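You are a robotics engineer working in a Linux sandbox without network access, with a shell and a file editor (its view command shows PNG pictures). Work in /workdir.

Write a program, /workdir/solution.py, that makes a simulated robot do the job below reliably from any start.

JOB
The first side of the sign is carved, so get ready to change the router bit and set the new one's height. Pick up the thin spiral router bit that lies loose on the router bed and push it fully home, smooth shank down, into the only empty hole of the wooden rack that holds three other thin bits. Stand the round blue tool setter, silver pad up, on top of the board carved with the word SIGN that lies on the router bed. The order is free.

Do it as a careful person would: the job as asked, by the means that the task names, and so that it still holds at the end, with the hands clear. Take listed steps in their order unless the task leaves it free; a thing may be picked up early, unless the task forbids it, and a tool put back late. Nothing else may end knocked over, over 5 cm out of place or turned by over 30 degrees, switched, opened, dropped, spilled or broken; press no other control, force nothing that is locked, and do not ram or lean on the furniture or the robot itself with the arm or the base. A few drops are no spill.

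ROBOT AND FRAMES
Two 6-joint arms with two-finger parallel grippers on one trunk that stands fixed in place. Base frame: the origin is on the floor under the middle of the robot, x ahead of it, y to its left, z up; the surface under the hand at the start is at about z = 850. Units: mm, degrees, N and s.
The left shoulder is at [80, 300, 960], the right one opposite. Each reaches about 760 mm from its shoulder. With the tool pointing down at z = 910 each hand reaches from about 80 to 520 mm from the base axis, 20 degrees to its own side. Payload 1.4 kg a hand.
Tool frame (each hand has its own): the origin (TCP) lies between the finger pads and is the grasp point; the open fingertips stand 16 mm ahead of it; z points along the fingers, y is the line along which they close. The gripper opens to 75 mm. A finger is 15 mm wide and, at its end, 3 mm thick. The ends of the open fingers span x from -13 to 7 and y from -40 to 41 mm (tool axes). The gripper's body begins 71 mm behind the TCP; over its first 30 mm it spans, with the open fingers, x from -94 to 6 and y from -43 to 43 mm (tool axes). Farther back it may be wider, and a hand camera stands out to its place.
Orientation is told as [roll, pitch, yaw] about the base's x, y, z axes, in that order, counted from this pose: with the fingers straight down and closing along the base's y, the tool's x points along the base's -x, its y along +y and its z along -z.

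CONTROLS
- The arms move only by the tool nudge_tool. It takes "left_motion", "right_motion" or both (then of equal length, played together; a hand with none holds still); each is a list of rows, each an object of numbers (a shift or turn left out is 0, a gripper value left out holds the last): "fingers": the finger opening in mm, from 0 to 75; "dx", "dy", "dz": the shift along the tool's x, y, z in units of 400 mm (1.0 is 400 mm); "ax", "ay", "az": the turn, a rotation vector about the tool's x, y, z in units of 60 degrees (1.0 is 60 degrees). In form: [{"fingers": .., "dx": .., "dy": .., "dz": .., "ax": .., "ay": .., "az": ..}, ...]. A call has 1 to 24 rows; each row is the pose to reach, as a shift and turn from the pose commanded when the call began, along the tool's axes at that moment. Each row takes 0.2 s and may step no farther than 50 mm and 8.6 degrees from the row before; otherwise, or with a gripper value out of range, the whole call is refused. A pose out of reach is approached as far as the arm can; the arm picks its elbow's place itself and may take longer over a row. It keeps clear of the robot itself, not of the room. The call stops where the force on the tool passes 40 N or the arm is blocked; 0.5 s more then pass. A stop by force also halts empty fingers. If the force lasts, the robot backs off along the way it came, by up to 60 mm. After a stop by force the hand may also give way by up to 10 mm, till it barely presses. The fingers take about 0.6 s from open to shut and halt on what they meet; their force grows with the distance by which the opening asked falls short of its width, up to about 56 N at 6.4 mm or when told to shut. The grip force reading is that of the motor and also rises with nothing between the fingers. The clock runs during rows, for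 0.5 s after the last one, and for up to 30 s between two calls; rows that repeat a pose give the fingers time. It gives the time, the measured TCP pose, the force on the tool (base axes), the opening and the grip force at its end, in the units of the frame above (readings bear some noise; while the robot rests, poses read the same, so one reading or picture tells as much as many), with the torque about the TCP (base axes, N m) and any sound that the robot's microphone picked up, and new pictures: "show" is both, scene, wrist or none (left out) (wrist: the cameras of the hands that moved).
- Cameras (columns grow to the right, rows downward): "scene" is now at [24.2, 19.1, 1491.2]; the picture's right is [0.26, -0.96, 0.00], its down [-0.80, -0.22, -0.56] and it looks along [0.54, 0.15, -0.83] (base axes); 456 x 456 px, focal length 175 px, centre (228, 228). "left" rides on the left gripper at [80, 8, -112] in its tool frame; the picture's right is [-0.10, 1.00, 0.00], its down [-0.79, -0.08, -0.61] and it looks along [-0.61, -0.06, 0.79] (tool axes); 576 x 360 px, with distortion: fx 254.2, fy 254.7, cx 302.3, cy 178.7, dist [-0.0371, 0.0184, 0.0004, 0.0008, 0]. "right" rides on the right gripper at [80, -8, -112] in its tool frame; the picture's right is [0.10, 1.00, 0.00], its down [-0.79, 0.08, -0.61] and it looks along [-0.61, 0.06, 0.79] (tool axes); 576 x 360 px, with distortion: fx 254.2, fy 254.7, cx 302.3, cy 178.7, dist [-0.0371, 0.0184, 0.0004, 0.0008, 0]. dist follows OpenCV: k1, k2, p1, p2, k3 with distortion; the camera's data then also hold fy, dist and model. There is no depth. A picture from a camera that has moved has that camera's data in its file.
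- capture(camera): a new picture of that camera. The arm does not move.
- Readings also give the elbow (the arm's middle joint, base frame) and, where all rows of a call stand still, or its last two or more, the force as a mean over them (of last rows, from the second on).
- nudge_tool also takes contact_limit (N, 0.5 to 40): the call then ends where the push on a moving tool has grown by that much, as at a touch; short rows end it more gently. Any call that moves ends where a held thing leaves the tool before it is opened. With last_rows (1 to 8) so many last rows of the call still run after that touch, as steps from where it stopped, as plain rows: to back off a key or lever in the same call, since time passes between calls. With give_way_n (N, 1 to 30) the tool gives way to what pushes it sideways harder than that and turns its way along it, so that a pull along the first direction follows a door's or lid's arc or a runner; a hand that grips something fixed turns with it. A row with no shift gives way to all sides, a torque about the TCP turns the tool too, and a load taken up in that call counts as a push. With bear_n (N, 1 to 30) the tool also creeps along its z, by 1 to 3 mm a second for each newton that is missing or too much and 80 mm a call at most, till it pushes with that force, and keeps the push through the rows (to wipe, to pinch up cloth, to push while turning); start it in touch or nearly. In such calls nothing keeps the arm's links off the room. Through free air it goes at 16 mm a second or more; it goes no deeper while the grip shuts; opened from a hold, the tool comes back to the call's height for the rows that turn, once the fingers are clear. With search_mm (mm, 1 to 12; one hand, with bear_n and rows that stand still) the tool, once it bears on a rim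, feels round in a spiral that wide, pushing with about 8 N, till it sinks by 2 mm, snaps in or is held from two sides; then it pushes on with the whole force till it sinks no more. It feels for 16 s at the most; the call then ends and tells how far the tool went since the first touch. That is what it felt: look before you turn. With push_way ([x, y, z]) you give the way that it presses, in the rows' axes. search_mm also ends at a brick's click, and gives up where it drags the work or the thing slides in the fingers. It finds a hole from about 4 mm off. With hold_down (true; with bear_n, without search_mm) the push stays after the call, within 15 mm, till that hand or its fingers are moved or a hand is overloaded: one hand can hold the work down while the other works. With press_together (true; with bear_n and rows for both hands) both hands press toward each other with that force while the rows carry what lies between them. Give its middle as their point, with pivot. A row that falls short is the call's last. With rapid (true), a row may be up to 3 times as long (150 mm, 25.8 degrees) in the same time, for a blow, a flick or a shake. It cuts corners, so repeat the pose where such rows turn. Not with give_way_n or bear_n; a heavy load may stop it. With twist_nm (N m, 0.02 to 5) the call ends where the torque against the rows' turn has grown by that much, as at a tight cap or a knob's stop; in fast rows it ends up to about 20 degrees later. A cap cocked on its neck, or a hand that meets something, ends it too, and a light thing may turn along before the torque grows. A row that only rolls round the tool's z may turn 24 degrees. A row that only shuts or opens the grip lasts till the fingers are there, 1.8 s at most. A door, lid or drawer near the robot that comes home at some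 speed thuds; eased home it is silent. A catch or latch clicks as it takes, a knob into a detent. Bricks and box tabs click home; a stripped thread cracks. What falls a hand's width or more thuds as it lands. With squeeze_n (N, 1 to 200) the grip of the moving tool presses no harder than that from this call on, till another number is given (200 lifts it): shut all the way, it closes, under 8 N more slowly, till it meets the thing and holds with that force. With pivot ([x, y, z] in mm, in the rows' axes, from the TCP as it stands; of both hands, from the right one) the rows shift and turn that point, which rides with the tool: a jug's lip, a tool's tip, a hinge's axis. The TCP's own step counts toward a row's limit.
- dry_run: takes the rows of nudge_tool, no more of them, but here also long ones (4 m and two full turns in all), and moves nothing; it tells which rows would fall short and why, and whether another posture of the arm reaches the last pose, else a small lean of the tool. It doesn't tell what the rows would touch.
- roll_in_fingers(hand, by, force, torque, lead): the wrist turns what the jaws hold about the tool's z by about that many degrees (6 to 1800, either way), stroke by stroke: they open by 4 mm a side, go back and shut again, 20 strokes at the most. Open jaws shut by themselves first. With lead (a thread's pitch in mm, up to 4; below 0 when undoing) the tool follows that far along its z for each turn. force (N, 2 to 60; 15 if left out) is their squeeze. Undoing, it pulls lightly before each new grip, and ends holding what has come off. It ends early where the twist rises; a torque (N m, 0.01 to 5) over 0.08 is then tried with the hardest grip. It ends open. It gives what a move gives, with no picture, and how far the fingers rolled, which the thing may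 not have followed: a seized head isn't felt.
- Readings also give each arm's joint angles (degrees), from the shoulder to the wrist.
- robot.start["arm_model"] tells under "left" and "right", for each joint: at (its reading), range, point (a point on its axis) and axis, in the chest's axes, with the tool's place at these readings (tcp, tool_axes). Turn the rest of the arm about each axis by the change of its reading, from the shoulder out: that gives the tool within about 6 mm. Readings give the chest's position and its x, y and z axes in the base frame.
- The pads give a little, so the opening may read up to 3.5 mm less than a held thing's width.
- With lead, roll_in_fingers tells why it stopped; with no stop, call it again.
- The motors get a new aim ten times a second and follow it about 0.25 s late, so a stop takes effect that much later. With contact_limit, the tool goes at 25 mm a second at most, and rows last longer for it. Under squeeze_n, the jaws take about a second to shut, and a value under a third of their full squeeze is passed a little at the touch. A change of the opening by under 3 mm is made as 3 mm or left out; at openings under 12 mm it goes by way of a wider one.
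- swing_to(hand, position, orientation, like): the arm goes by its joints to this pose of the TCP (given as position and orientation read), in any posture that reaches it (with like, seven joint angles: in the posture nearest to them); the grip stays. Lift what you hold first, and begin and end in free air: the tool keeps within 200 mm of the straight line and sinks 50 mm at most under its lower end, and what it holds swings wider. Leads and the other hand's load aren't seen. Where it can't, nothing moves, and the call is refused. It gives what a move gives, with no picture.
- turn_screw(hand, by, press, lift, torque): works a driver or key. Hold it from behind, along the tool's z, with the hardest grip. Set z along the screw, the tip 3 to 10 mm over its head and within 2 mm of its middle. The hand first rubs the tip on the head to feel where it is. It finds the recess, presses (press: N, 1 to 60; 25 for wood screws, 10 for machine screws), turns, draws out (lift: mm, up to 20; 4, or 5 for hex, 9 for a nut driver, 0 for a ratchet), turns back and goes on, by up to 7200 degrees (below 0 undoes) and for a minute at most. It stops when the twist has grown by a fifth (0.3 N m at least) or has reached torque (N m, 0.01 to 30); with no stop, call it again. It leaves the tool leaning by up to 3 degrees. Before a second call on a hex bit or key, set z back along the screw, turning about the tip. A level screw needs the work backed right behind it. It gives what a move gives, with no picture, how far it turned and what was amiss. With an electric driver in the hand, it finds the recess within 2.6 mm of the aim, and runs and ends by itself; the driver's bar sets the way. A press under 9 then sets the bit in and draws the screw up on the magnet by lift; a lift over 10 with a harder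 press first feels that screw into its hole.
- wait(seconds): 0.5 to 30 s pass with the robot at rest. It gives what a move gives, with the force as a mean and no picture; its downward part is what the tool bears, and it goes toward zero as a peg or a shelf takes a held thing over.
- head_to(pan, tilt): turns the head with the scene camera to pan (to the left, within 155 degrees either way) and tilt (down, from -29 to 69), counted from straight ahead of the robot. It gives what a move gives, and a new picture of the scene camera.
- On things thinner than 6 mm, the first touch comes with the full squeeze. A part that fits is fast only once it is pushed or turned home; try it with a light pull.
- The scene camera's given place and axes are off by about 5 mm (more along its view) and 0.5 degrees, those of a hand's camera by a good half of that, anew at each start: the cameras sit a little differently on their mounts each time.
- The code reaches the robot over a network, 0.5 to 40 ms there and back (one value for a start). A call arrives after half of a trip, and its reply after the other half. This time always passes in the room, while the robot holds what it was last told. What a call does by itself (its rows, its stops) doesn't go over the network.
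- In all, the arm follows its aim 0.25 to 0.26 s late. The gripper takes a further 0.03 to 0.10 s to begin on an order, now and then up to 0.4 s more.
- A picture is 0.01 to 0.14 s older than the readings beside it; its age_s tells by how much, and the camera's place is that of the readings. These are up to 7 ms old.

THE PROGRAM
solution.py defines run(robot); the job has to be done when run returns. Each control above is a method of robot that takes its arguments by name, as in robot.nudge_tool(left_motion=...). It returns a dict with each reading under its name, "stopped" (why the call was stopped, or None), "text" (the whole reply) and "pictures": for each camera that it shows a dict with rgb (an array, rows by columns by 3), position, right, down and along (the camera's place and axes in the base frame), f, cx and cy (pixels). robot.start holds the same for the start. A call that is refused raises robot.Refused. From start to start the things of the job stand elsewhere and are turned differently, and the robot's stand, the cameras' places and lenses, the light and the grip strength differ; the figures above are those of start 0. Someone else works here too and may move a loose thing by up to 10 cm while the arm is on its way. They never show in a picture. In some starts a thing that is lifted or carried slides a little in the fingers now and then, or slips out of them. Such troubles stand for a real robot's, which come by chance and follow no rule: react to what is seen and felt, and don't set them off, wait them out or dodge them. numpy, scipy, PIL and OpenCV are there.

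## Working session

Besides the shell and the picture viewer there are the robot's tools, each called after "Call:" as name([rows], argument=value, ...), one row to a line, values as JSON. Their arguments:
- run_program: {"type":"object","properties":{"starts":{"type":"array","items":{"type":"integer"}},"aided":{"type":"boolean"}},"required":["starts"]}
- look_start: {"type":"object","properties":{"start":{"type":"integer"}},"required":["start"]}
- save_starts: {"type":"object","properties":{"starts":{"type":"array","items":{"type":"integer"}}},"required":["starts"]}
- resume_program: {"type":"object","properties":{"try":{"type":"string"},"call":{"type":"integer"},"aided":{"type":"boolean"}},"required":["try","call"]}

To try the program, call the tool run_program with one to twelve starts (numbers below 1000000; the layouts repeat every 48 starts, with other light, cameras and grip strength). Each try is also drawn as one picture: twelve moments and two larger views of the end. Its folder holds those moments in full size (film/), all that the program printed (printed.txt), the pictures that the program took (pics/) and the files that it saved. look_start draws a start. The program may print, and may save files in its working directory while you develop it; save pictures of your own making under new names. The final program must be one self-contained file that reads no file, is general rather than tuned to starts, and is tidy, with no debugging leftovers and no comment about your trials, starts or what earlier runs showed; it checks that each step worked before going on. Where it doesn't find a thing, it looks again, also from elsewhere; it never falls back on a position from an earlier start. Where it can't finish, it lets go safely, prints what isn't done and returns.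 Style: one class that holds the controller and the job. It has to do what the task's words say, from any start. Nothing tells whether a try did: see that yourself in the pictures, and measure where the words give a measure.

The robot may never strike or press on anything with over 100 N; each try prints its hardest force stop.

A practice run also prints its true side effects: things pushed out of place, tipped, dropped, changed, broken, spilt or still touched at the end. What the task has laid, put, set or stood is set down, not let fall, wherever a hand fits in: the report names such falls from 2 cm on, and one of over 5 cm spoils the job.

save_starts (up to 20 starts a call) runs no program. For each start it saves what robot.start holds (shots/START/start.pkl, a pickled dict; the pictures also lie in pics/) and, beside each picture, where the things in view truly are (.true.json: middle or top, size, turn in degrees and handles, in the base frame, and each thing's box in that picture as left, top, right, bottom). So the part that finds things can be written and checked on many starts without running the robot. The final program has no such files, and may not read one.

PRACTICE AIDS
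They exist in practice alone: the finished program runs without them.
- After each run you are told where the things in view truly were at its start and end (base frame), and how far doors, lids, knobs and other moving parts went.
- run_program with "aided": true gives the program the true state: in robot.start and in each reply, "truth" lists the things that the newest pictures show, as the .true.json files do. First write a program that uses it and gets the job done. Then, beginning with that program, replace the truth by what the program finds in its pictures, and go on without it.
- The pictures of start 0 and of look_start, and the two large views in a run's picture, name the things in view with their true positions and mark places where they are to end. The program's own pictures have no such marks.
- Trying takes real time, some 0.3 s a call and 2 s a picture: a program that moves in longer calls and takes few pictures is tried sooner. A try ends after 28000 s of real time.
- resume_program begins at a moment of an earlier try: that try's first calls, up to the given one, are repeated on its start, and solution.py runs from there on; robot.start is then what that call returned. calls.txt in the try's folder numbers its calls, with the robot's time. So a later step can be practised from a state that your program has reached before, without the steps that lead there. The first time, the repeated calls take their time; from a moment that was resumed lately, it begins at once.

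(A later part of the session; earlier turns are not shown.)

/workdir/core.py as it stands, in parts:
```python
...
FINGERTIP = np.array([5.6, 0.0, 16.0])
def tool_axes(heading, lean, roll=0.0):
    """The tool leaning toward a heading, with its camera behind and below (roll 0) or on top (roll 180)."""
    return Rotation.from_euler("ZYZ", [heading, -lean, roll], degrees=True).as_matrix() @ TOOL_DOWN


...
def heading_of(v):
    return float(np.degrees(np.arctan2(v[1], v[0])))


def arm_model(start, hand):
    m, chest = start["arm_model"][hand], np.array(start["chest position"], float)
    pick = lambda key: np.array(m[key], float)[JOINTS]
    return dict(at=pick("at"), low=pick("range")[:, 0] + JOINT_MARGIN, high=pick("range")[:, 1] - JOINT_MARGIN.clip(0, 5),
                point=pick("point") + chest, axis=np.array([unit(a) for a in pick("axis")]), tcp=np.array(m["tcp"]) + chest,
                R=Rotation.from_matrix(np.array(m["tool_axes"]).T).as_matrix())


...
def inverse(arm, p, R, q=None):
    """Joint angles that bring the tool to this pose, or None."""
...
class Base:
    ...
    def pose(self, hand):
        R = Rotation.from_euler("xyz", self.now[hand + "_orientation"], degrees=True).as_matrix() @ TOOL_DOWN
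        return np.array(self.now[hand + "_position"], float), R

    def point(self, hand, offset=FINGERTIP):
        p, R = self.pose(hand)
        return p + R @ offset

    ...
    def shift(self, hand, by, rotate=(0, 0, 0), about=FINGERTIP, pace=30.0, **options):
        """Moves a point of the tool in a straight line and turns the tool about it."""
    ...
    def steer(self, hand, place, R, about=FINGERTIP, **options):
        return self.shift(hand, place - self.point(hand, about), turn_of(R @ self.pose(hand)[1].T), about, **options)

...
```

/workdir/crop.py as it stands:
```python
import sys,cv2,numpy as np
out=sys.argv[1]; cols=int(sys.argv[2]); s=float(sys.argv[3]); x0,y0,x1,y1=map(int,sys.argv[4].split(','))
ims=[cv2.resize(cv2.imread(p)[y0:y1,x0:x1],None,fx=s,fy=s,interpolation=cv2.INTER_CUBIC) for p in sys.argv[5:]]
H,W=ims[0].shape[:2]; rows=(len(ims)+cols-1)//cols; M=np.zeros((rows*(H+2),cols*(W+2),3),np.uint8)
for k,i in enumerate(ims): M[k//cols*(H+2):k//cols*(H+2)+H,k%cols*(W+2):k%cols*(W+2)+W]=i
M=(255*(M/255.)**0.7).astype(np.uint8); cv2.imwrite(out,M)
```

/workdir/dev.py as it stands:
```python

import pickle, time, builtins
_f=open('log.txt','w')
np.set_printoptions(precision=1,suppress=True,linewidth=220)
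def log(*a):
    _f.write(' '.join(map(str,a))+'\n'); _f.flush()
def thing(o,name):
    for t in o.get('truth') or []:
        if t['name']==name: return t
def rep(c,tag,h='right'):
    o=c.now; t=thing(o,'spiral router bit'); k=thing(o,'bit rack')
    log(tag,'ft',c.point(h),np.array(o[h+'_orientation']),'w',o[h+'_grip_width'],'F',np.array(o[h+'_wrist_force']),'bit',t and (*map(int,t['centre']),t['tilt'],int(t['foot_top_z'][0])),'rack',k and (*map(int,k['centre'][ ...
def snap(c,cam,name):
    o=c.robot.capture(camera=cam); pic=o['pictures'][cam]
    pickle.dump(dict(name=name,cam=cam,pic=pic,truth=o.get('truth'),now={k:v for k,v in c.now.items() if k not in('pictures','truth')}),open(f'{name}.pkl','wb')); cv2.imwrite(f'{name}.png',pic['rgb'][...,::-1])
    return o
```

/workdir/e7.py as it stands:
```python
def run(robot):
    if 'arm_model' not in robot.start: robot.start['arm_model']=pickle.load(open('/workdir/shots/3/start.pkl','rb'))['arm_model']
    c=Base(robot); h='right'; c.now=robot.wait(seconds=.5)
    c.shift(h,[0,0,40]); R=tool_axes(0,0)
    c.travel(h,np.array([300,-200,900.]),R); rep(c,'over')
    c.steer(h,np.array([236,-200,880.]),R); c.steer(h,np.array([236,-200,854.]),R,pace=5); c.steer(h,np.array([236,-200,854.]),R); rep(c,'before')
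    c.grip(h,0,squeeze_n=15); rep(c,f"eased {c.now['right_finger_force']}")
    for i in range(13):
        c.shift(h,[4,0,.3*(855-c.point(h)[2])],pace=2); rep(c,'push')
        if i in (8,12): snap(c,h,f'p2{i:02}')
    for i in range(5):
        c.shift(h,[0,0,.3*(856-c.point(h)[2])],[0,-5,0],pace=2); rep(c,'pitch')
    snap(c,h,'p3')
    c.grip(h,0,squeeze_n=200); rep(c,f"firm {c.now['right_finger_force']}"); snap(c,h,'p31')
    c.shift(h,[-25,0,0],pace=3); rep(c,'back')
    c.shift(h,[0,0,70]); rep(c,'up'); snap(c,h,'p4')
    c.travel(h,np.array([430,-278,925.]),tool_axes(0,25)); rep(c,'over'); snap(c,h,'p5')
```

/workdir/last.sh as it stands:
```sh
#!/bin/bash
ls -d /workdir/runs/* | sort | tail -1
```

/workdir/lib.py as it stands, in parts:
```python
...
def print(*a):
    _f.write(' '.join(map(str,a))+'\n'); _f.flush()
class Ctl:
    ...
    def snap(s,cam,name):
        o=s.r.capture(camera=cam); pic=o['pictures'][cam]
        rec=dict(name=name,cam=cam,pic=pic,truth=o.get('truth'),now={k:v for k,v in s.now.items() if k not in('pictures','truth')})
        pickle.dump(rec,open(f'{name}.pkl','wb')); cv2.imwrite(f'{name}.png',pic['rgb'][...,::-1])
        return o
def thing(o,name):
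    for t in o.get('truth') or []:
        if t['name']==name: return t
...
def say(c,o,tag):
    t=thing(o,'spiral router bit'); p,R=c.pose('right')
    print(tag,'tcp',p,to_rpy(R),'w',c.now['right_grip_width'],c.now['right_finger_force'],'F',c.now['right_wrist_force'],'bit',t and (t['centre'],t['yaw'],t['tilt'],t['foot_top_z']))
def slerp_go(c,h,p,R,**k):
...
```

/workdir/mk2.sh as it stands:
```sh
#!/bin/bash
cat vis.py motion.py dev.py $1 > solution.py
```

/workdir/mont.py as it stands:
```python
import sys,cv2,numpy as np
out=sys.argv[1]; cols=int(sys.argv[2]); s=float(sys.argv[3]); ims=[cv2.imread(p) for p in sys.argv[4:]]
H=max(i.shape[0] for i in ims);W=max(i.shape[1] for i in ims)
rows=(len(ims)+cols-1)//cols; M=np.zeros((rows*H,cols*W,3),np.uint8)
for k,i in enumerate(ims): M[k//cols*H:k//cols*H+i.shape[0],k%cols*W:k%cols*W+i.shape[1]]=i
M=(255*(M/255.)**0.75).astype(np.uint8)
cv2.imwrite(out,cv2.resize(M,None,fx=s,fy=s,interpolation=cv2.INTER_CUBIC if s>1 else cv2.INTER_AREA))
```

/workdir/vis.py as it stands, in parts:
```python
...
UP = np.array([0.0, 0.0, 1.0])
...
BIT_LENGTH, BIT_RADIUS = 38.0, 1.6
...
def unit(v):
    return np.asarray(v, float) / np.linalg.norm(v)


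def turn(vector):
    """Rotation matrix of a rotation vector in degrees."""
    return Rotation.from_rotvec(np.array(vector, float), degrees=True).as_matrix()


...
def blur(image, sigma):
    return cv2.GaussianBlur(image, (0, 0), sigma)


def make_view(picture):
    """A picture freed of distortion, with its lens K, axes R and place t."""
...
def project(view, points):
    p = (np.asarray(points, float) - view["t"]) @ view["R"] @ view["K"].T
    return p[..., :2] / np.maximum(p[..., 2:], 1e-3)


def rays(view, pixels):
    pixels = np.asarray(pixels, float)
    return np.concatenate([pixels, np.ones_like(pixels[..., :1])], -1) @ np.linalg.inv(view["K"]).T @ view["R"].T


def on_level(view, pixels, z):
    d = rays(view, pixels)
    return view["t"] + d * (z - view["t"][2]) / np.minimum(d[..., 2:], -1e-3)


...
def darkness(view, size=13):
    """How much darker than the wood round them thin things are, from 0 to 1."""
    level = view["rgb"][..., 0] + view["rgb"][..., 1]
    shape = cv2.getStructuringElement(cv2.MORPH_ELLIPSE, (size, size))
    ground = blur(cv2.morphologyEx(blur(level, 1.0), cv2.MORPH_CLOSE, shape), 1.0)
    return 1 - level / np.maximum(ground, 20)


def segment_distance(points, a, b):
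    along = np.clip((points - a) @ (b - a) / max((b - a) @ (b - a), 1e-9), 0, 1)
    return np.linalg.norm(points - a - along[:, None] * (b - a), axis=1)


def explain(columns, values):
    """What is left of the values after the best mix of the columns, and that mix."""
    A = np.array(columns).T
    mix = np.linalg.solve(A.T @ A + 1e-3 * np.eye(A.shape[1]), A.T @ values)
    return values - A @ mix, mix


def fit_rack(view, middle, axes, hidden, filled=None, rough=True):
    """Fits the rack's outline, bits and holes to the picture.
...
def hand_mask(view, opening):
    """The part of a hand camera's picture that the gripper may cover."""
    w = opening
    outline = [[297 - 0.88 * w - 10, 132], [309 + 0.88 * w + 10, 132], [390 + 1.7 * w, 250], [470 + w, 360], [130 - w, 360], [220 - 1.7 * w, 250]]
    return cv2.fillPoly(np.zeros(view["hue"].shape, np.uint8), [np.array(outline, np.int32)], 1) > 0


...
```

Call:
resume_program(try="runs/008_start3", call=17, aided=true)

```text
start 3: the program ran to its end; ended at 56 s after 37 calls; force stops 0; side effects: bit is still touched; picture: runs/018_start3/film.png
truly, at the start (base frame, mm): spiral router bit middle [419.0, -180.0, 852.0], turned 90.0 degrees; front bit rack hole top [430.0, -278.0, 854.0], turned 180.0 degrees; tool setter middle [409.0, 127.0, 858.0], turned 33.0 degrees; carved sign middle [485.0, 397.0, 856.0], turned 77.0 degrees; engraving router bit middle [430.0, -306.0, 873.0], turned 180.0 degrees; bit rack middle [430.0, -320.0, 860.0], turned 180.0 degrees; ball-nose router bit middle [430.0, -334.0, 873.0], turned 180.0 degrees; tool setter pad middle [409.0, 127.0, 868.0], slid to -0.0 (shut 0.0, open 3.0); forward jog key middle [570.0, -453.0, 903.0], slid to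 -0.0 (shut 0.0, open 3.0); collet spanner middle [623.0, -348.0, 852.0], turned 0.0 degrees; locating pin middle [560.0, -125.0, 876.0], turned -90.0 degrees; hold-down clamp middle [611.0, 171.0, 860.0], turned 91.0 degrees; locating pin middle [590.0, -125.0, 876.0], turned -90.0 degrees; down jog key middle [566.0, -508.0, 903.0], slid to -0.0 (shut 0.0, open 3.0); right jog key middle [595.0, -480.0, 903.0], slid to -0.0 (shut 0.0, open 3.0); back jog key middle [620.0, -453.0, 903.0], slid to -0.0 (shut 0.0, open 3.0)
truly, at the end (base frame, mm): spiral router bit middle [429.0, -276.0, 919.0], turned 67.0 degrees; front bit rack hole top [430.0, -278.0, 854.0], turned 180.0 degrees; tool setter middle [409.0, 127.0, 858.0], turned 33.0 degrees; carved sign middle [485.0, 397.0, 856.0], turned 77.0 degrees; engraving router bit middle [430.0, -306.0, 873.0], turned 180.0 degrees; ball-nose router bit middle [430.0, -334.0, 873.0], turned 180.0 degrees; bit rack middle [430.0, -320.0, 860.0], turned 180.0 degrees; fine router bit middle [430.0, -362.0, 873.0], turned 180.0 degrees; tool setter pad middle [409.0, 127.0, 868.0], slid to -0.0 (shut 0.0, open 3.0); locating pin middle [560.0, -125.0, 876.0], turned -90.0 degrees; left jog key middle [595.0, -426.0, 903.0], slid to -0.0 (shut 0.0, open 3.0); forward jog key middle [570.0, -453.0, 903.0], slid to -0.0 (shut 0.0, open 3.0); collet spanner middle [623.0, -348.0, 852.0], turned 0.0 degrees; locating pin middle [590.0, -125.0, 876.0], turned -90.0 degrees; pin block middle [605.0, -125.0, 860.0], turned -90.0 degrees; wing nut middle [609.0, 171.0, 876.0], turned -90.0 degrees
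truly, parts that move: tool setter pad slides from 0 (shut) to 3 (open) mm: -0 at the start, -0 to -0 on the way, -0 at the end; forward jog key slides from 0 (shut) to 3 (open) mm: -0 at the start, -0 to -0 on the way, -0 at the end; down jog key slides from 0 (shut) to 3 (open) mm: -0 at the start, -0 to -0 on the way, -0 at the end; right jog key slides from 0 (shut) to 3 (open) mm: -0 at the start, -0 to -0 on the way, -0 at the end; back jog key slides from 0 (shut) to 3 (open) mm: -0 at the start, -0 to -0 on the way, -0 at the end; left jog key slides from 0 (shut) to 3 (open) mm: -0 at the start, -0 to -0 on the way, -0 at the end
```

```bash
cd /workdir && L=$(./last.sh); cat $L/log.txt | cut -c1-200; python crop.py v/a.png 6 2 240,20,370,220 $L/p*.png
```

```text
over ft [ 303.3 -199.8  904.3] [ 0.4 -0.8 -0.3] w 1.4 F [2.5 0.9 1.3] bit (314, -195, 897, 127, 884) rack (430, -320, 180) 
before ft [ 236.  -200.2  853.2] [ 0.   0.  -0.2] w 1.4 F [0.2 0.1 3.1] bit (246, -195, 846, 128, 833) rack (430, -320, 180) 
eased 17.3 ft [ 235.7 -200.4  852.8] [ 0.   0.1 -0.1] w 1.9 F [-0.5 -0.1  1.3] bit (246, -195, 846, 128, 832) rack (430, -320, 180) 
push ft [ 235.  -201.3  850.8] [-0.3  0.7 -0.1] w 1.9 F [-2.9 -0.3 -0.5] bit (245, -196, 843, 128, 830) rack (430, -320, 180) 
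push ft [ 240.1 -200.9  851.7] [-0.1  0.4 -0.1] w 1.9 F [-3.1 -0.2 -0.7] bit (251, -195, 845, 128, 831) rack (430, -320, 180) 
push ft [ 243.9 -200.8  852.5] [-0.2  0.6 -0.1] w 1.9 F [-2.4 -0.7 -0.7] bit (254, -195, 845, 129, 832) rack (430, -320, 180) 
push ft [ 244.9 -201.5  854.2] [-0.4  1.2  0. ] w 1.9 F [-4.9 -0.4  0.2] bit (255, -196, 846, 131, 832) rack (430, -320, 180) 
push ft [ 245.8 -202.1  854.6] [-0.4  1.8  0. ] w 1.9 F [-3.8 -0.2 -0.1] bit (255, -197, 846, 132, 832) rack (430, -320, 180) 
push ft [ 247.9 -202.3  855.2] [-0.5  2.2 -0.1] w 1.9 F [-4.6 -0.7 -0.4] bit (256, -197, 846, 137, 831) rack (430, -320, 180) 
push ft [ 251.  -201.8  856.1] [-0.6  2.4  0. ] w 1.9 F [-5.2 -0.7 -0.4] bit (258, -196, 846, 145, 829) rack (430, -320, 180) 
push ft [ 254.8 -202.   855.6] [-0.5  2.3  0. ] w 1.9 F [-5.2 -0.4 -0.1] bit (260, -197, 844, 153, 827) rack (430, -320, 180) 
push ft [ 259.2 -202.1  855.7] [-0.5  2.2  0. ] w 1.9 F [-4.5 -1.4  0. ] bit (263, -197, 844, 162, 825) rack (430, -320, 180) 
push ft [ 263.1 -201.7  855.3] [-0.5  2.4  0. ] w 1.9 F [-5.3 -1.1 -0.7] bit (265, -196, 843, 169, 824) rack (430, -320, 180) 
push ft [ 266.1 -201.9  855.8] [-0.5  2.7  0. ] w 1.9 F [-6.6 -1.3 -0.9] bit (266, -197, 843, 173, 824) rack (430, -320, 180) 
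push ft [ 270.3 -201.9  855.7] [-0.5  2.6 -0.1] w 1.9 F [-4.9  0.1 -0.5] bit (269, -197, 843, 179, 824) rack (430, -320, 180) 
push ft [ 270.6 -201.9  855.3] [-0.5  3.4  0. ] w 1.9 F [-5.8  0.6 -0.8] bit (268, -197, 842, 179, 823) rack (430, -320, 180) 
pitch ft [ 270.2 -201.8  854.6] [ 0.  -0.5  0.3] w 1.9 F [2.7 1.4 0.2] bit (269, -197, 842, 178, 823) rack (430, -320, 180) 
pitch ft [ 270.8 -202.1  853.5] [-0.1 -5.7  0.4] w 1.8 F [-0.2 -1.7  1. ] bit (269, -197, 842, 178, 823) rack (430, -320, 180) 
pitch ft [ 271.9 -202.6  853. ] [ -0.3 -11.    0.3] w 1.8 F [2.  0.4 0.8] bit (268, -197, 843, 178, 824) rack (430, -320, 180) 
pitch ft [ 273.4 -202.9  853.7] [ -0.3 -16.1   0.7] w 1.8 F [2.  1.2 0.4] bit (268, -198, 844, 177, 825) rack (430, -320, 180) 
pitch ft [ 273.7 -203.   853.6] [ -0.9 -21.2   1.1] w 1.8 F [2.4 2.7 0.3] bit (268, -198, 844, 178, 825) rack (430, -320, 180) 
firm 57.5 ft [ 273.6 -203.1  854. ] [ -0.8 -21.5   0.7] w 1.4 F [1.8 0.2 1.3] bit (268, -198, 845, 178, 826) rack (430, -320, 180) 
back ft [ 263.5 -198.9  857.7] [  0.  -24.8   0.2] w 1.4 F [4.3 1.  0. ] bit (259, -192, 849, 177, 830) rack (430, -320, 180) 
up ft [ 259.  -200.3  923.1] [ -0.5 -24.    0.3] w 1.4 F [ 0.  -1.  -2.3] bit (254, -194, 914, 178, 895) rack (430, -320, 180) 
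over ft [ 432.5 -278.   927.5] [  0.3 -25.6  -0.1] w 1.4 F [-3.6  0.6 -1. ] bit (429, -276, 919, 177, 900) rack (430, -320, 180) 
```

View /workdir/v/a.png

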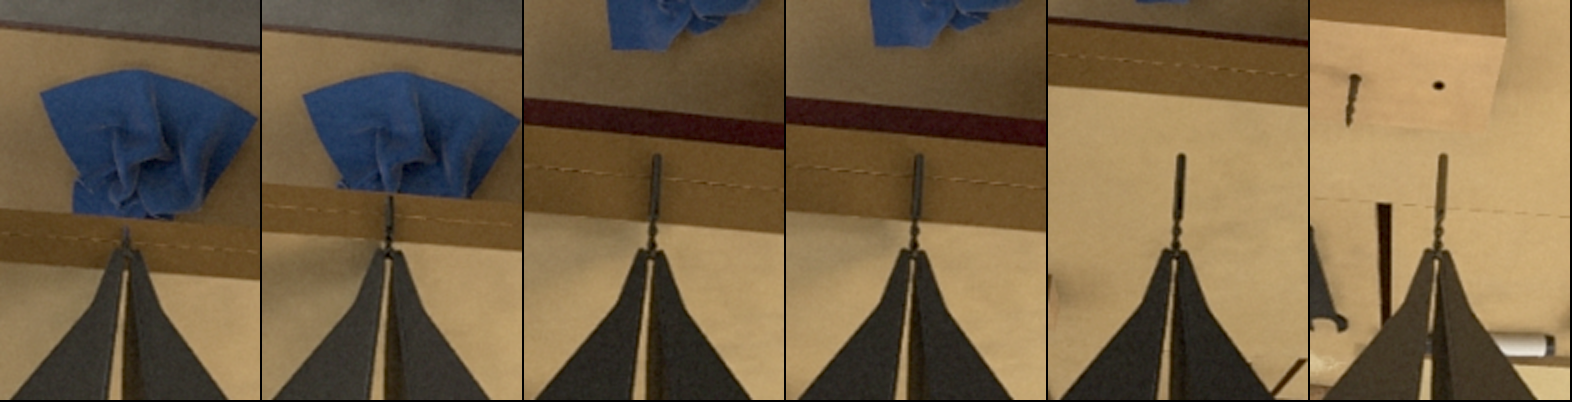

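```bash
cd /workdir && cat >> vis.py <<'E'


def trace_bit(view, root):
    """Follows the held bit from the fingertips' pixel: the pixel of its free end and how dark it is, or None."""
    dark = blur(darkness(view, 17), 0.7)
    steps = np.arange(4, 85.0)
    best = (0.0, None, 0.0)
    for start in np.arange(-4, 4.1, 1.0):
        for slope in np.arange(-0.2, 0.36, 0.025):
            line = root + np.column_stack([start + slope * steps, -steps])
            side = lambda by: cv2.remap(dark, (line + [by, 0]).astype(np.float32)[None], None, cv2.INTER_LINEAR)[0]
            ridge = side(0) - np.maximum(side(-6), side(6))
            total = np.cumsum(np.minimum(ridge, 0.25) + 0.2 * ridge - 0.13)
            end = int(np.argmax(total))
            if total[end] > best[0]:
                best = (total[end], line[end], float(ridge[:end + 1].mean()))
    return best[1:] if best[0] > 1.0 else None


def fit_tip(view, tip, root, hole=None):
    """The pixels of the middle of the held bit's lower end and of the hole before it, to a part of a pixel.

    Also gives the direction of the bit in the picture and how dark the bit and the hole are."""
    z = view["t"][2] + 165 * unit(rays(view, tip))[2]
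    flat = lambda pixels: on_level(view, pixels, z)[..., :2]
    back = unit(root - tip)
    marks = np.array([tip, tip + 16 * back] + ([] if hole is None else [hole]))
    low, high = np.floor(marks.min(0) - 10).astype(int), np.ceil(marks.max(0) + 11).astype(int)
    if (low < 0).any() or (high > view["hue"].shape[::-1]).any():
        return None
    patch = view["rgb"][low[1]:high[1], low[0]:high[0], :2].sum(2)
    uv = np.stack(np.meshgrid(np.arange(low[0], high[0]), np.arange(low[1], high[1])), -1).reshape(-1, 2).astype(float)
    used = segment_distance(uv, tip, tip + 12 * back) < 7.5
    if hole is not None:
        used |= np.linalg.norm(uv - hole, axis=1) < 7.5
    fine = flat(np.stack(np.meshgrid(*[np.arange(3 * a, 3 * b) / 3 - 1 / 3 for a, b in zip(low, high)]), -1).reshape(-1, 2))
    values = patch.ravel()[used] / np.percentile(patch, 75)
    ramp = (uv[used] - tip) / 10

    def fit(x):
        soften = lambda cover: blur(cover.reshape(3 * len(patch), -1), 3 * abs(x[3]))[1::3, 1::3].ravel()[used]
        way = unit(back + x[2] * np.array([back[1], -back[0]]) / 20)
        rod = ndtr((BIT_RADIUS + x[4] - segment_distance(fine, flat(tip + x[:2]), flat(tip + x[:2] + 40 * way))) / 0.15)
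        columns = [np.ones(len(values)), ramp[:, 0], ramp[:, 1], -soften(rod)]
        columns += [columns[3] * (ramp @ back)]
        if hole is not None:
            columns.append(-soften((1 - rod) * ndtr((1.75 + x[4] - np.linalg.norm(fine - flat(hole + x[5:]), axis=1)) / 0.15)))
        return (*explain(columns, values), way)

    x0 = np.array([0, 0, 0, 1.0, 0] + [0, 0] * (hole is not None))
    weights = np.array([0.005, 0.005, 0.01, 0.05, 0.2, 0.005, 0.005])[:len(x0)]
    x = least_squares(lambda y: np.r_[fit(y - 100)[0], weights * (y - 100 - x0)], x0 + 100, diff_step=2e-4, max_nfev=20).x - 100
    left, mix, way = fit(x)
    return dict(tip=tip + x[:2], way=way, bit_dark=mix[3], hole=None if hole is None else hole + x[5:],
                hole_dark=mix[-1], misfit=float(np.std(left)), x=x)
E
cat vis.py motion.py > core.py; cat > t8.py <<'E'
from core import *
import pickle,glob,time
np.set_printoptions(precision=2,suppress=True)
for f in ['runs/018_start3/p4.pkl','runs/018_start3/p5.pkl','runs/017_start3/p5.pkl','runs/016_start3/p5.pkl']:
    r=pickle.load(open(f,'rb')); v=make_view(r['pic']); t=time.time()
    root=np.array([303.,145]); a=trace_bit(v,root); print(f,a,time.time()-t)
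    if a: print(fit_tip(v,a[0],root),time.time()-t)
    if 'p5' in f:
        k=fit_rack(v,np.array([430,-320,870.]),turn(UP*90),hand_mask(v,0)); print(k, project(v,k['middle']+42*k['axes'][:,0]))
E
python t8.py; tail -3 runs/018_start3/calls.txt
```

```text
runs/018_start3/p4.pkl (array([306.68,  96.  ]), 0.8014652132987976) 0.012314796447753906
{'tip': array([306.28,  97.71]), 'way': array([-0.06,  1.  ]), 'bit_dark': np.float64(0.8198689116438798), 'hole': None, 'hole_dark': np.float64(0.03280614150118716), 'misfit': 0.03017684398505884, 'x': array([-0.4 ,  1.71,  0.3 ,  0.59, -0.09])} 0.05014538764953613
runs/018_start3/p5.pkl (array([306.68,  96.  ]), 0.660591721534729) 0.010823488235473633
{'tip': array([306.2 ,  97.73]), 'way': array([-0.06,  1.  ]), 'bit_dark': np.float64(0.6465682415269177), 'hole': None, 'hole_dark': np.float64(0.03365259911091866), 'misfit': 0.026617687119482262, 'x': array([-0.47,  1.73,  0.23,  0.47, -0.03])} 0.04822850227355957
{'middle': array([ 427.54, -322.21,  864.69]), 'axes': array([[-0.01, -1.  ,  0.04],
       [ 1.  , -0.01,  0.  ],
       [-0.  ,  0.04,  1.  ]]), 'holes': array([0.96, 0.95, 0.97, 1.01]), 'stems': array([ 0.6 ,  0.69,  0.72, -0.  ]), 'contrast': np.float64(0.05003706139690416), 'misfit': 0.010633080380241454} [303.71  61.65]
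runs/017_start3/p5.pkl (array([303., 125.]), 0.5096736550331116) 0.010947942733764648
{'tip': array([302.58, 126.49]), 'way': array([0.02, 1.  ]), 'bit_dark': np.float64(0.3862977159318669), 'hole': None, 'hole_dark': np.float64(0.18084113889966205), 'misfit': 0.037651424320034, 'x': array([-0.42,  1.49,  0.44,  0.58, -0.08])} 0.03948640823364258
{'middle': array([ 427.55, -322.3 ,  864.91]), 'axes': array([[-0.01, -1.  ,  0.05],
       [ 1.  , -0.01,  0.  ],
       [-0.  ,  0.05,  1.  ]]), 'holes': array([0.99, 0.98, 1.02, 1.06]), 'stems': array([ 0.6 ,  0.67,  0.72, -0.  ]), 'contrast': np.float64(0.05240001152872239), 'misfit': 0.011367312586682487} [304.13  64.32]
runs/016_start3/p5.pkl None 0.010826826095581055
{'middle': array([ 427.49, -321.94,  864.88]), 'axes': array([[-0.01, -1.  ,  0.05],
       [ 1.  , -0.01,  0.  ],
       [-0.  ,  0.05,  1.  ]]), 'holes': array([1.01, 0.95, 1.03, 1.05]), 'stems': array([0.58, 0.68, 0.73, 0.  ]), 'contrast': np.float64(0.05267840933646502), 'misfit': 0.011302069158681233} [304.41  59.52]
52 55.5 s nudge_tool
53 56.2 s nudge_tool
54 56.2 s capture
```

```bash
cd /workdir && cat > e8.py <<'E'
def run(robot):
    if 'arm_model' not in robot.start: robot.start['arm_model']=pickle.load(open('/workdir/shots/3/start.pkl','rb'))['arm_model']
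    np.set_printoptions(precision=2)
    c=Base(robot); h='right'; c.now=robot.wait(seconds=.5); root=np.array([303.,145]); N=[0]
    def look():
        N[0]+=1; return make_view(snap(c,h,f'q{N[0]:02}')['pictures'][h])
    v=look(); T=fit_tip(v,trace_bit(v,root)[0],root); p,R=c.pose(h)
    tipt=R.T@(v['t']+166*unit(rays(v,T['tip']))-p); log('tipt',tipt,tipt-FINGERTIP)
    def rack(v,k,rough=False):
        m=hand_mask(v,0).astype(np.uint8); cv2.line(m,tuple(map(int,root)),tuple(map(int,T['tip'])),1,14)
        return fit_rack(v,k['middle'],k['axes'],m>0,filled=[True,True,True,False],rough=rough)
    k=rack(v,dict(middle=np.array([430,-320,870.]),axes=turn(UP*90)),True); H=k['middle']+42*k['axes'][:,0]; top=H[2]
    R=tool_axes(0,22)
    c.steer(h,H+[0,0,14],R,tipt); c.steer(h,H+[0,0,12],R,tipt)
    v=look(); k=rack(v,k); up=k['axes'][:,2]; P=c.point(h,tipt)
    n=unit(np.cross(rays(v,T['tip']),rays(v,T['tip']+T['way']*40))); log('lean',np.degrees(n@up),'up',up)
    R=turn(-np.degrees(np.cross(n,up))*(n@up))@c.pose(h)[1] if False else turn(np.cross(n,up-n*(n@up))*0+np.degrees(np.cross(up-n*(n@up),up)))@c.pose(h)[1]
    H=k['middle']+42*k['axes'][:,0]; top=H[2]; c.steer(h,H+[0,0,9],R,tipt); rep(c,'level')
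    for peck in range(14):
        for i in range(8):
            d=np.r_[H[:2],top+5]-c.point(h,tipt)
            if d[2]>-1 and np.linalg.norm(d[:2])<1: break
            c.shift(h,np.r_[.7*d[:2],np.clip(d[2]*.8,-3,0)],pace=1.5)
        v=look(); k=rack(v,k); hp=project(v,k['middle']+42*k['axes'][:,0]); F=fit_tip(v,T['tip'],root,hp)
        P=c.point(h,tipt); fix=turn(np.degrees(np.cross(k['axes'][:,2],UP)))
        a,b=fix@unit(rays(v,F['tip'])),fix@unit(rays(v,F['hole'])); e=b*(166*a[2]-(P[2]-top))/b[2]-166*a; H=P+e
        log(peck,'tip',F['tip'],'hole',F['hole'],'model',hp,f"dark {F['bit_dark']:.2f} {F['hole_dark']:.2f}",'e',e,'up',k['axes'][:,2],'zfit',round(k['middle'][2],1))
        over=0; L=[]
        for i in range(20):
            P=c.point(h,tipt); d=H-P
            c.shift(h,np.r_[.7*d[:2]*(d[2]<-.4),-1.2],pace=.6); Q=c.point(h,tipt); L.append(Q-H)
            over=0 if P[2]-Q[2]>.35 else over+1
            if (over>=3 and d[2]>-2) or Q[2]<top-4 and peck: break
        log('   ',*L)
        v=look(); k=rack(v,k); hp=project(v,k['middle']+42*k['axes'][:,0])
        o=on_level(v,np.array([T['tip'],hp]),Q[2]); rep(c,f'touch miss {(o[0]-o[1])[:2]} z {Q[2]:.2f}')
        if thing(c.now,'spiral router bit')['foot_top_z'][0]<869:
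            for j in range(10): c.shift(h,[0,0,-2],pace=1); rep(c,'  in')
            look(); break
        top=Q[2]+.1
        c.shift(h,[0,0,20],pace=7)
E
./mk2.sh e8.py; python -c "import solution"
```

```text
(no output)
```

Call:
resume_program(try="runs/018_start3", call=53, aided=true)

```text
start 3: the program ran to its end; ended at 143 s after 94 calls; force stops 0; side effects: bit is still touched; picture: runs/019_start3/film.png
truly, at the start (base frame, mm): spiral router bit middle [419.0, -180.0, 852.0], turned 90.0 degrees; front bit rack hole top [430.0, -278.0, 854.0], turned 180.0 degrees; tool setter middle [409.0, 127.0, 858.0], turned 33.0 degrees; carved sign middle [485.0, 397.0, 856.0], turned 77.0 degrees; engraving router bit middle [430.0, -306.0, 873.0], turned 180.0 degrees; bit rack middle [430.0, -320.0, 860.0], turned 180.0 degrees; ball-nose router bit middle [430.0, -334.0, 873.0], turned 180.0 degrees; tool setter pad middle [409.0, 127.0, 868.0], slid to -0.0 (shut 0.0, open 3.0); forward jog key middle [570.0, -453.0, 903.0], slid to -0.0 (shut 0.0, open 3.0); collet spanner middle [623.0, -348.0, 852.0], turned 0.0 degrees; locating pin middle [560.0, -125.0, 876.0], turned -90.0 degrees; hold-down clamp middle [611.0, 171.0, 860.0], turned 91.0 degrees; locating pin middle [590.0, -125.0, 876.0], turned -90.0 degrees; down jog key middle [566.0, -508.0, 903.0], slid to -0.0 (shut 0.0, open 3.0); right jog key middle [595.0, -480.0, 903.0], slid to -0.0 (shut 0.0, open 3.0); back jog key middle [620.0, -453.0, 903.0], slid to -0.0 (shut 0.0, open 3.0)
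truly, at the end (base frame, mm): spiral router bit middle [433.0, -278.0, 873.0], turned 67.0 degrees; front bit rack hole top [432.0, -278.0, 854.0], turned 179.0 degrees; tool setter middle [409.0, 127.0, 858.0], turned 33.0 degrees; carved sign middle [485.0, 397.0, 856.0], turned 77.0 degrees; engraving router bit middle [431.0, -306.0, 873.0], turned 179.0 degrees; bit rack middle [431.0, -320.0, 860.0], turned 179.0 degrees; ball-nose router bit middle [431.0, -334.0, 873.0], turned 179.0 degrees; fine router bit middle [431.0, -362.0, 873.0], turned 179.0 degrees; tool setter pad middle [409.0, 127.0, 868.0], slid to -0.0 (shut 0.0, open 3.0); locating pin middle [560.0, -125.0, 876.0], turned -90.0 degrees; collet spanner middle [623.0, -348.0, 852.0], turned 0.0 degrees; left jog key middle [595.0, -426.0, 903.0], slid to -0.0 (shut 0.0, open 3.0); locating pin middle [590.0, -125.0, 876.0], turned -90.0 degrees; forward jog key middle [570.0, -453.0, 903.0], slid to -0.0 (shut 0.0, open 3.0); pin block middle [605.0, -125.0, 860.0], turned -90.0 degrees; locating pin middle [620.0, -125.0, 876.0], turned -90.0 degrees
truly, parts that move: tool setter pad slides from 0 (shut) to 3 (open) mm: -0 at the start, -0 to -0 on the way, -0 at the end; forward jog key slides from 0 (shut) to 3 (open) mm: -0 at the start, -0 to -0 on the way, -0 at the end; down jog key slides from 0 (shut) to 3 (open) mm: -0 at the start, -0 to -0 on the way, -0 at the end; right jog key slides from 0 (shut) to 3 (open) mm: -0 at the start, -0 to -0 on the way, -0 at the end; back jog key slides from 0 (shut) to 3 (open) mm: -0 at the start, -0 to -0 on the way, -0 at the end; home key slides from 0 (shut) to 3 (open) mm: -0 at the start, -0 to -0 on the way, -0 at the end; left jog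 key slides from 0 (shut) to 3 (open) mm: -0 at the start, -0 to -0 on the way, -0 at the end
```

```bash
cd /workdir && L=$(./last.sh); cat $L/log.txt | cut -c1-330; python crop.py v/a.png 8 3 270,60,340,150 $(ls $L/q*.png | head -16)
```

```text
tipt [24.08  0.29 44.62] [18.48  0.29 28.62]
lean -1.2161495282016963 up [0.05 0.   1.  ]
level ft [ 435.25 -281.49  909.58] [ -0.7 -22.5   0.3] w 1.4 F [ 4.8 -0.7  2.7] bit (430, -282, 901, 177, 882) rack (430, -320, 180) 
0 tip [306.12  95.84] hole [308.6   91.92] model [308.31  92.22] dark 0.66 0.94 e [ 1.36  1.5  -4.96] up [0.05 0.   1.  ] zfit 865.4
    [-0.19 -0.69  4.74] [ 0.9  -0.39  4.63] [0.61 0.21 2.64] [0.31 0.81 1.94] [-0.09  0.41  0.74] [ 0.2   0.61 -0.17] [ 0.1   0.61 -1.07] [ 0.28  0.21 -1.78] [ 0.48  0.02 -1.78] [ 0.48  0.21 -1.78] [ 0.85  0.41 -1.91]
touch miss [-1.03  0.77] z 863.62 ft [ 434.4  -277.77  897.19] [ -1.  -23.    0.6] w 1.4 F [ 2.3 -0.1  5. ] bit (430, -277, 889, 177, 870) rack (430, -320, 180) 
1 tip [306.2   95.66] hole [305.15  93.27] model [304.88  93.44] dark 0.64 0.92 e [ 3.1  -0.56 -5.23] up [0.04 0.01 1.  ] zfit 865.4
    [-0.7   0.27  4.03] [0.56 0.37 4.2 ] [1.94 0.08 4.08] [3.2  0.09 3.45] [0.65 0.37 0.49] [ 0.62 -0.22  0.37] [0.8  0.67 0.45] [ 1.   -0.11  0.25]
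touch miss [1.17 0.83] z 863.97 ft [ 437.22 -278.77  897.48] [ -1.  -22.4   0.4] w 1.4 F [3.4 1.1 2.9] bit (432, -277, 889, 177, 870) rack (430, -320, 180) 
2 tip [306.26  95.59] hole [305.5   91.44] model [305.29  91.81] dark 0.64 0.94 e [-0.2  -0.65 -3.23] up [0.05 0.   1.  ] zfit 865.9
    [ 0.59 -0.24  2.22] [ 0.39 -0.04  1.22] [ 0.09 -0.24  0.52] [ 0.96  0.16 -0.2 ] [ 1.06 -0.04 -0.3 ] [ 1.15  0.16 -0.31] [ 1.35 -0.04 -0.41]
touch miss [1.11 0.78] z 863.66 ft [ 437.35 -278.47  897.18] [ -1.  -22.5   0.5] w 1.4 F [2.3 0.2 4.6] bit (432, -277, 889, 177, 870) rack (430, -320, 180) 
3 tip [306.28  95.3 ] hole [305.52  92.33] model [305.43  92.59] dark 0.63 0.92 e [ 0.2  -0.58 -2.65] up [0.05 0.   1.  ] zfit 865.8
    [-0.22 -0.01  1.74] [0.27 0.68 1.73] [-0.42  0.18  0.14] [-0.42  0.09  0.04] [-0.23 -0.01  0.03] [ 0.17 -0.01 -0.17]
touch miss [0.21 0.58] z 863.59 ft [ 436.86 -279.07  897.07] [ -1.  -22.2   0.4] w 1.4 F [3.4 1.  4.7] bit (432, -277, 889, 176, 870) rack (431, -320, 180) 
4 tip [306.37  94.97] hole [305.81  91.48] model [305.7   91.66] dark 0.64 0.93 e [ 0.58 -0.46 -3.51] up [0.05 0.   1.  ] zfit 865.9
    [-0.58 -0.02  3.41] [ 0.1  -0.03  2.6 ] [ 0.19 -0.03  1.69] [-0.21 -0.23  0.79] [-0.02  0.07 -0.22] [ 0.37 -0.03 -1.23] [ 0.17 -0.03 -2.03] [ 0.36 -0.03 -2.24] [-0.13  0.37 -4.53]
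touch miss [-3.71 -0.29] z 859.16 ft [ 437.25 -279.3   892.68] [ -1.1 -22.5   0.5] w 1.4 F [-0.5  0.1  1.4] bit (432, -278, 884, 176, 865) rack (431, -320, 180) 
  in ft [ 437.68 -279.2   891.58] [ -1.1 -22.6   0.5] w 1.4 F [0.1 0.5 2.2] bit (432, -278, 883, 176, 864) rack (431, -320, 180) 
  in ft [ 437.38 -279.9   890.38] [ -1.1 -22.6   0.5] w 1.4 F [-0.1  0.2  1.8] bit (432, -278, 882, 176, 863) rack (431, -320, 180) 
  in ft [ 437.38 -279.6   887.68] [ -1.1 -22.6   0.5] w 1.4 F [-1.  -0.5  1.8] bit (432, -278, 879, 176, 860) rack (431, -320, 180) 
  in ft [ 437.48 -279.9   886.28] [ -1.1 -22.6   0.5] w 1.4 F [0.7 0.8 2.3] bit (432, -278, 878, 176, 859) rack (431, -320, 180) 
  in ft [ 437.05 -279.8   882.68] [ -1.1 -22.5   0.5] w 1.4 F [ 0.  -0.2  1.1] bit (432, -278, 874, 176, 855) rack (431, -320, 179) 
  in ft [ 437.32 -279.7   881.48] [ -1.1 -22.4   0.5] w 1.4 F [0.4 1.2 2.3] bit (432, -278, 873, 176, 854) rack (431, -320, 179) 
  in ft [ 437.42 -279.8   881.28] [ -1.1 -22.4   0.5] w 1.4 F [1.7 0.4 4.7] bit (432, -278, 873, 176, 854) rack (431, -320, 179) 
  in ft [ 437.52 -279.8   881.28] [ -1.1 -22.4   0.5] w 1.4 F [1.4 0.3 5.5] bit (432, -278, 873, 176, 854) rack (431, -320, 179) 
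  in ft [ 437.71 -279.9   881.18] [ -1.1 -22.7   0.5] w 1.4 F [2.7 0.2 6.5] bit (432, -278, 873, 176, 854) rack (431, -320, 179) 
  in ft [ 437.91 -279.9   881.08] [ -1.1 -22.7   0.5] w 1.4 F [1.5 0.9 6.7] bit (433, -278, 873, 176, 854) rack (431, -320, 179) 
```

View /workdir/v/a.png

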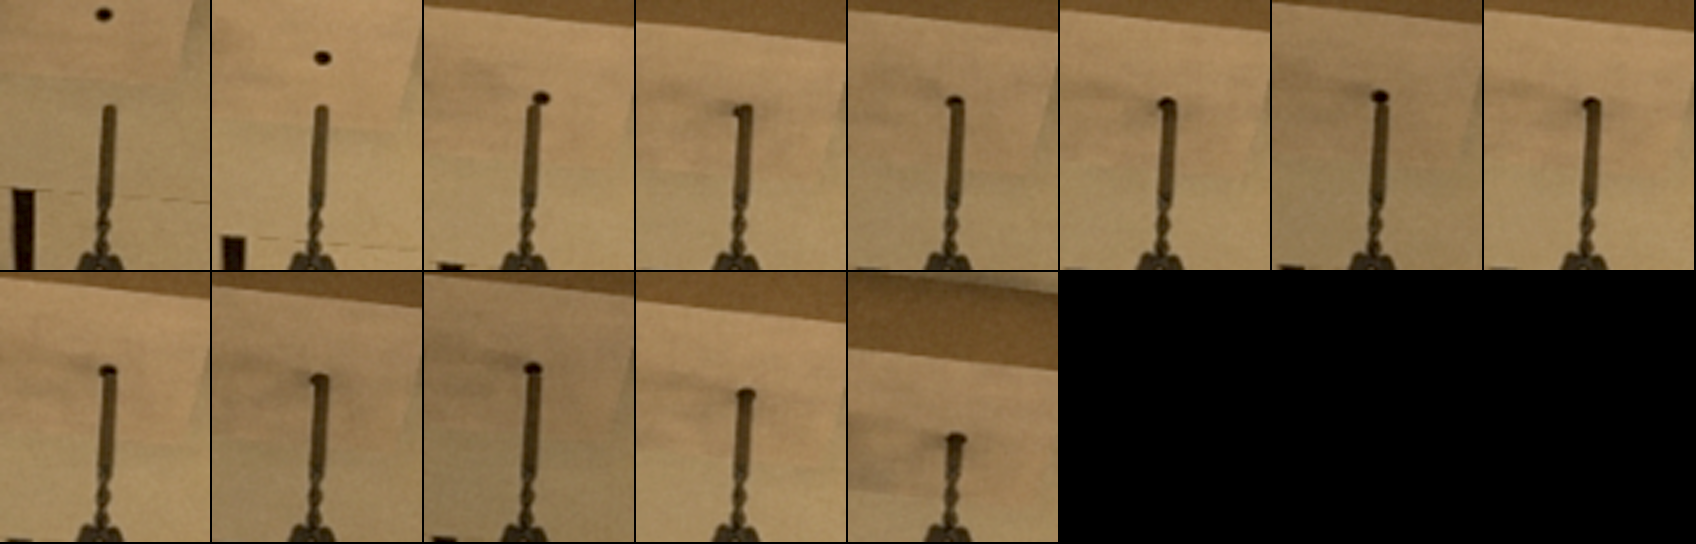

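```bash
cd /workdir && cat > t9.py <<'E'
from core import *
import pickle,json,glob
np.set_printoptions(precision=0,suppress=True)
names=set(); out=[]
for n in range(48):
    s=pickle.load(open(f'shots/{n}/start.pkl','rb')); T={}
    for f in glob.glob(f'shots/{n}/**/*.true.json',recursive=True):
        j=json.load(open(f)); j=j if isinstance(j,list) else j.get('things',j)
        for t in j: T.setdefault(t['name'],t)
    names|=set(T); S=np.array(T['tool setter']['centre']); G=np.array(T['carved sign']['centre']); A=arm_model(s,'left')
    near=sorted((np.linalg.norm(np.array(t['centre'])[:2]-S[:2]),k) for k,t in T.items() if 'setter' not in k and 'centre' in t and t['centre'][2]>840)[0]
    d=turn(-UP*T['carved sign']['yaw'])@(S-G); sz=np.array(T['carved sign']['size']); gap=np.linalg.norm(np.maximum(abs(d[:2])-sz[:2]/2,0))
    def minb(P):
        hd=heading_of(P-[60,300,0])
        return next((b for b in range(0,60,2) if all(inverse(A,P*[1,1,0]+UP*z-tool_axes(hd,b)@FINGERTIP,tool_axes(hd,b)) is not None for z in (853,930))),None)
    out.append((n,round(near[0]),near[1][:8],round(gap),minb(S),minb(G)))
print(out); print(names); print(T['tool setter'],T['tool setter pad'],T['carved sign'])
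r=pickle.load(open('runs/012_start1/survey.pkl','rb')); print(r['now']['right_grip_width'],r['now']['right_finger_force'],{k:v for k,v in r['pic'].items() if k!='rgb'})
E
python t9.py; python mont.py v/a.png 4 0.75 runs/012_start{5,7,17,22,29,34,35,1}/setter.png runs/012_start{5,7,17,22,29,34,35,1}/sign.png
```

```text
[(0, 95, 'hold-dow', 179, 32, 20), (1, 107, 'clamp bo', 126, 20, 4), (2, 222, 'hold-dow', 129, 10, 0), (3, 207, 'hold-dow', 170, 0, 6), (4, 201, 'hold-dow', 231, 14, 0), (5, 190, 'hold-dow', 163, 28, 30), (6, 148, 'hold-dow', 60, 18, 2), (7, 251, 'wing nut', 214, 0, 0), (8, 230, 'carved s', 121, 2, 16), (9, 277, 'hold-dow', 231, 0, 8), (10, 284, 'spiral r', 228, 0, 2), (11, 115, 'hold-dow', 132, 24, 0), (12, 183, 'wing nut', 150, 18, 16), (13, 274, 'hold-dow', 144, 0, 26), (14, 152, 'hold-dow', 144, 14, 14), (15, 203, 'carved s', 68, 2, 10), (16, 204, 'locating', 167, 16, 2), (17, 268, 'carved s', 127, 0, 38), (18, 211, 'clamp bo', 113, 18, 2), (19, 216, 'locating', 247, 14, 0), (20, 250, 'hold-dow', 165, 8, 14), (21, 191, 'hold-dow', 112, 14, 26), (22, 234, 'carved s', 94, 0, 0), (23, 224, 'clamp bo', 160, 18, 16), (24, 266, 'hold-dow', 203, 2, 2), (25, 144, 'hold-dow', 230, 12, 0), (26, 108, 'hold-dow', 212, 26, 14), (27, 182, 'hold-dow', 218, 14, 8), (28, 202, 'clamp bo', 168, 16, 16), (29, 182, 'hold-dow', 52, 6, 10), (30, 158, 'hold-dow', 100, 10, 2), (31, 204, 'clamp bo', 166, 16, 16), (32, 176, 'wing nut', 137, 6, 0), (33, 306, 'spiral r', 176, 0, 4), (34, 260, 'carved s', 139, 14, 24), (35, 154, 'hold-dow', 154, 22, 24), (36, 176, 'locating', 222, 24, 18), (37, 274, 'spiral r', 215, 8, 10), (38, 208, 'locating', 245, 22, 18), (39, 266, 'carved s', 152, 0, 0), (40, 206, 'carved s', 62, 8, 6), (41, 129, 'wing nut', 222, 28, 6), (42, 218, 'carved s',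 118, 0, 2), (43, 281, 'locating', 161, 16, 18), (44, 214, 'spiral r', 277, 6, 22), (45, 129, 'hold-dow', 116, 30, 0), (46, 208, 'carved s', 92, 10, 8), (47, 209, 'carved s', 107, 14, 0)]
{'down jog key', 'front bit rack hole', 'program dial', 'clamp bolt', 'locating pin', 'bit rack', 'pin block', 'fine router bit', 'right jog key', 'back jog key', 'engraving router bit', 'hold-down clamp', 'carved sign', 'home key', 'forward jog key', 'ball-nose router bit', 'left jog key', 'spiral router bit', 'up jog key', 'tool setter pad', 'marker pen', 'collet spanner', 'wing nut', 'tool setter'}
{'name': 'tool setter', 'centre': [479.0, 60.0, 858.0], 'size': [54.0, 54.0, 16.0], 'yaw': 68.0, 'tilt': 0, 'foot_top_z': [850.0, 866.0], 'box': [220, 182, 232, 193]} {'name': 'tool setter pad', 'centre': [479.0, 60.0, 868.0], 'moves': 'slides', 'axis': [0.0, 0.0, -1.0], 'now': -0.0, 'shut_open': [0.0, 3.0], 'box': [223, 182, 230, 189]} {'name': 'carved sign', 'centre': [444.0, 266.0, 856.0], 'size': [221.0, 192.0, 12.0], 'yaw': 23.0, 'tilt': 0, 'foot_top_z': [850.0, 862.0], 'box': [157, 165, 206, 217]}
0.0 41.1 {'position': array([ 228., -276., 1107.]), 'right': array([-0.,  1., -0.]), 'down': array([1., 0., 1.]), 'along': array([ 1.,  0., -1.]), 'f': 254.2, 'cx': 302.3, 'cy': 178.7, 'fy': 254.7, 'dist': array([-0.,  0.,  0.,  0.,  0.]), 'model': 'radial', 'age_s': 0.103}
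```

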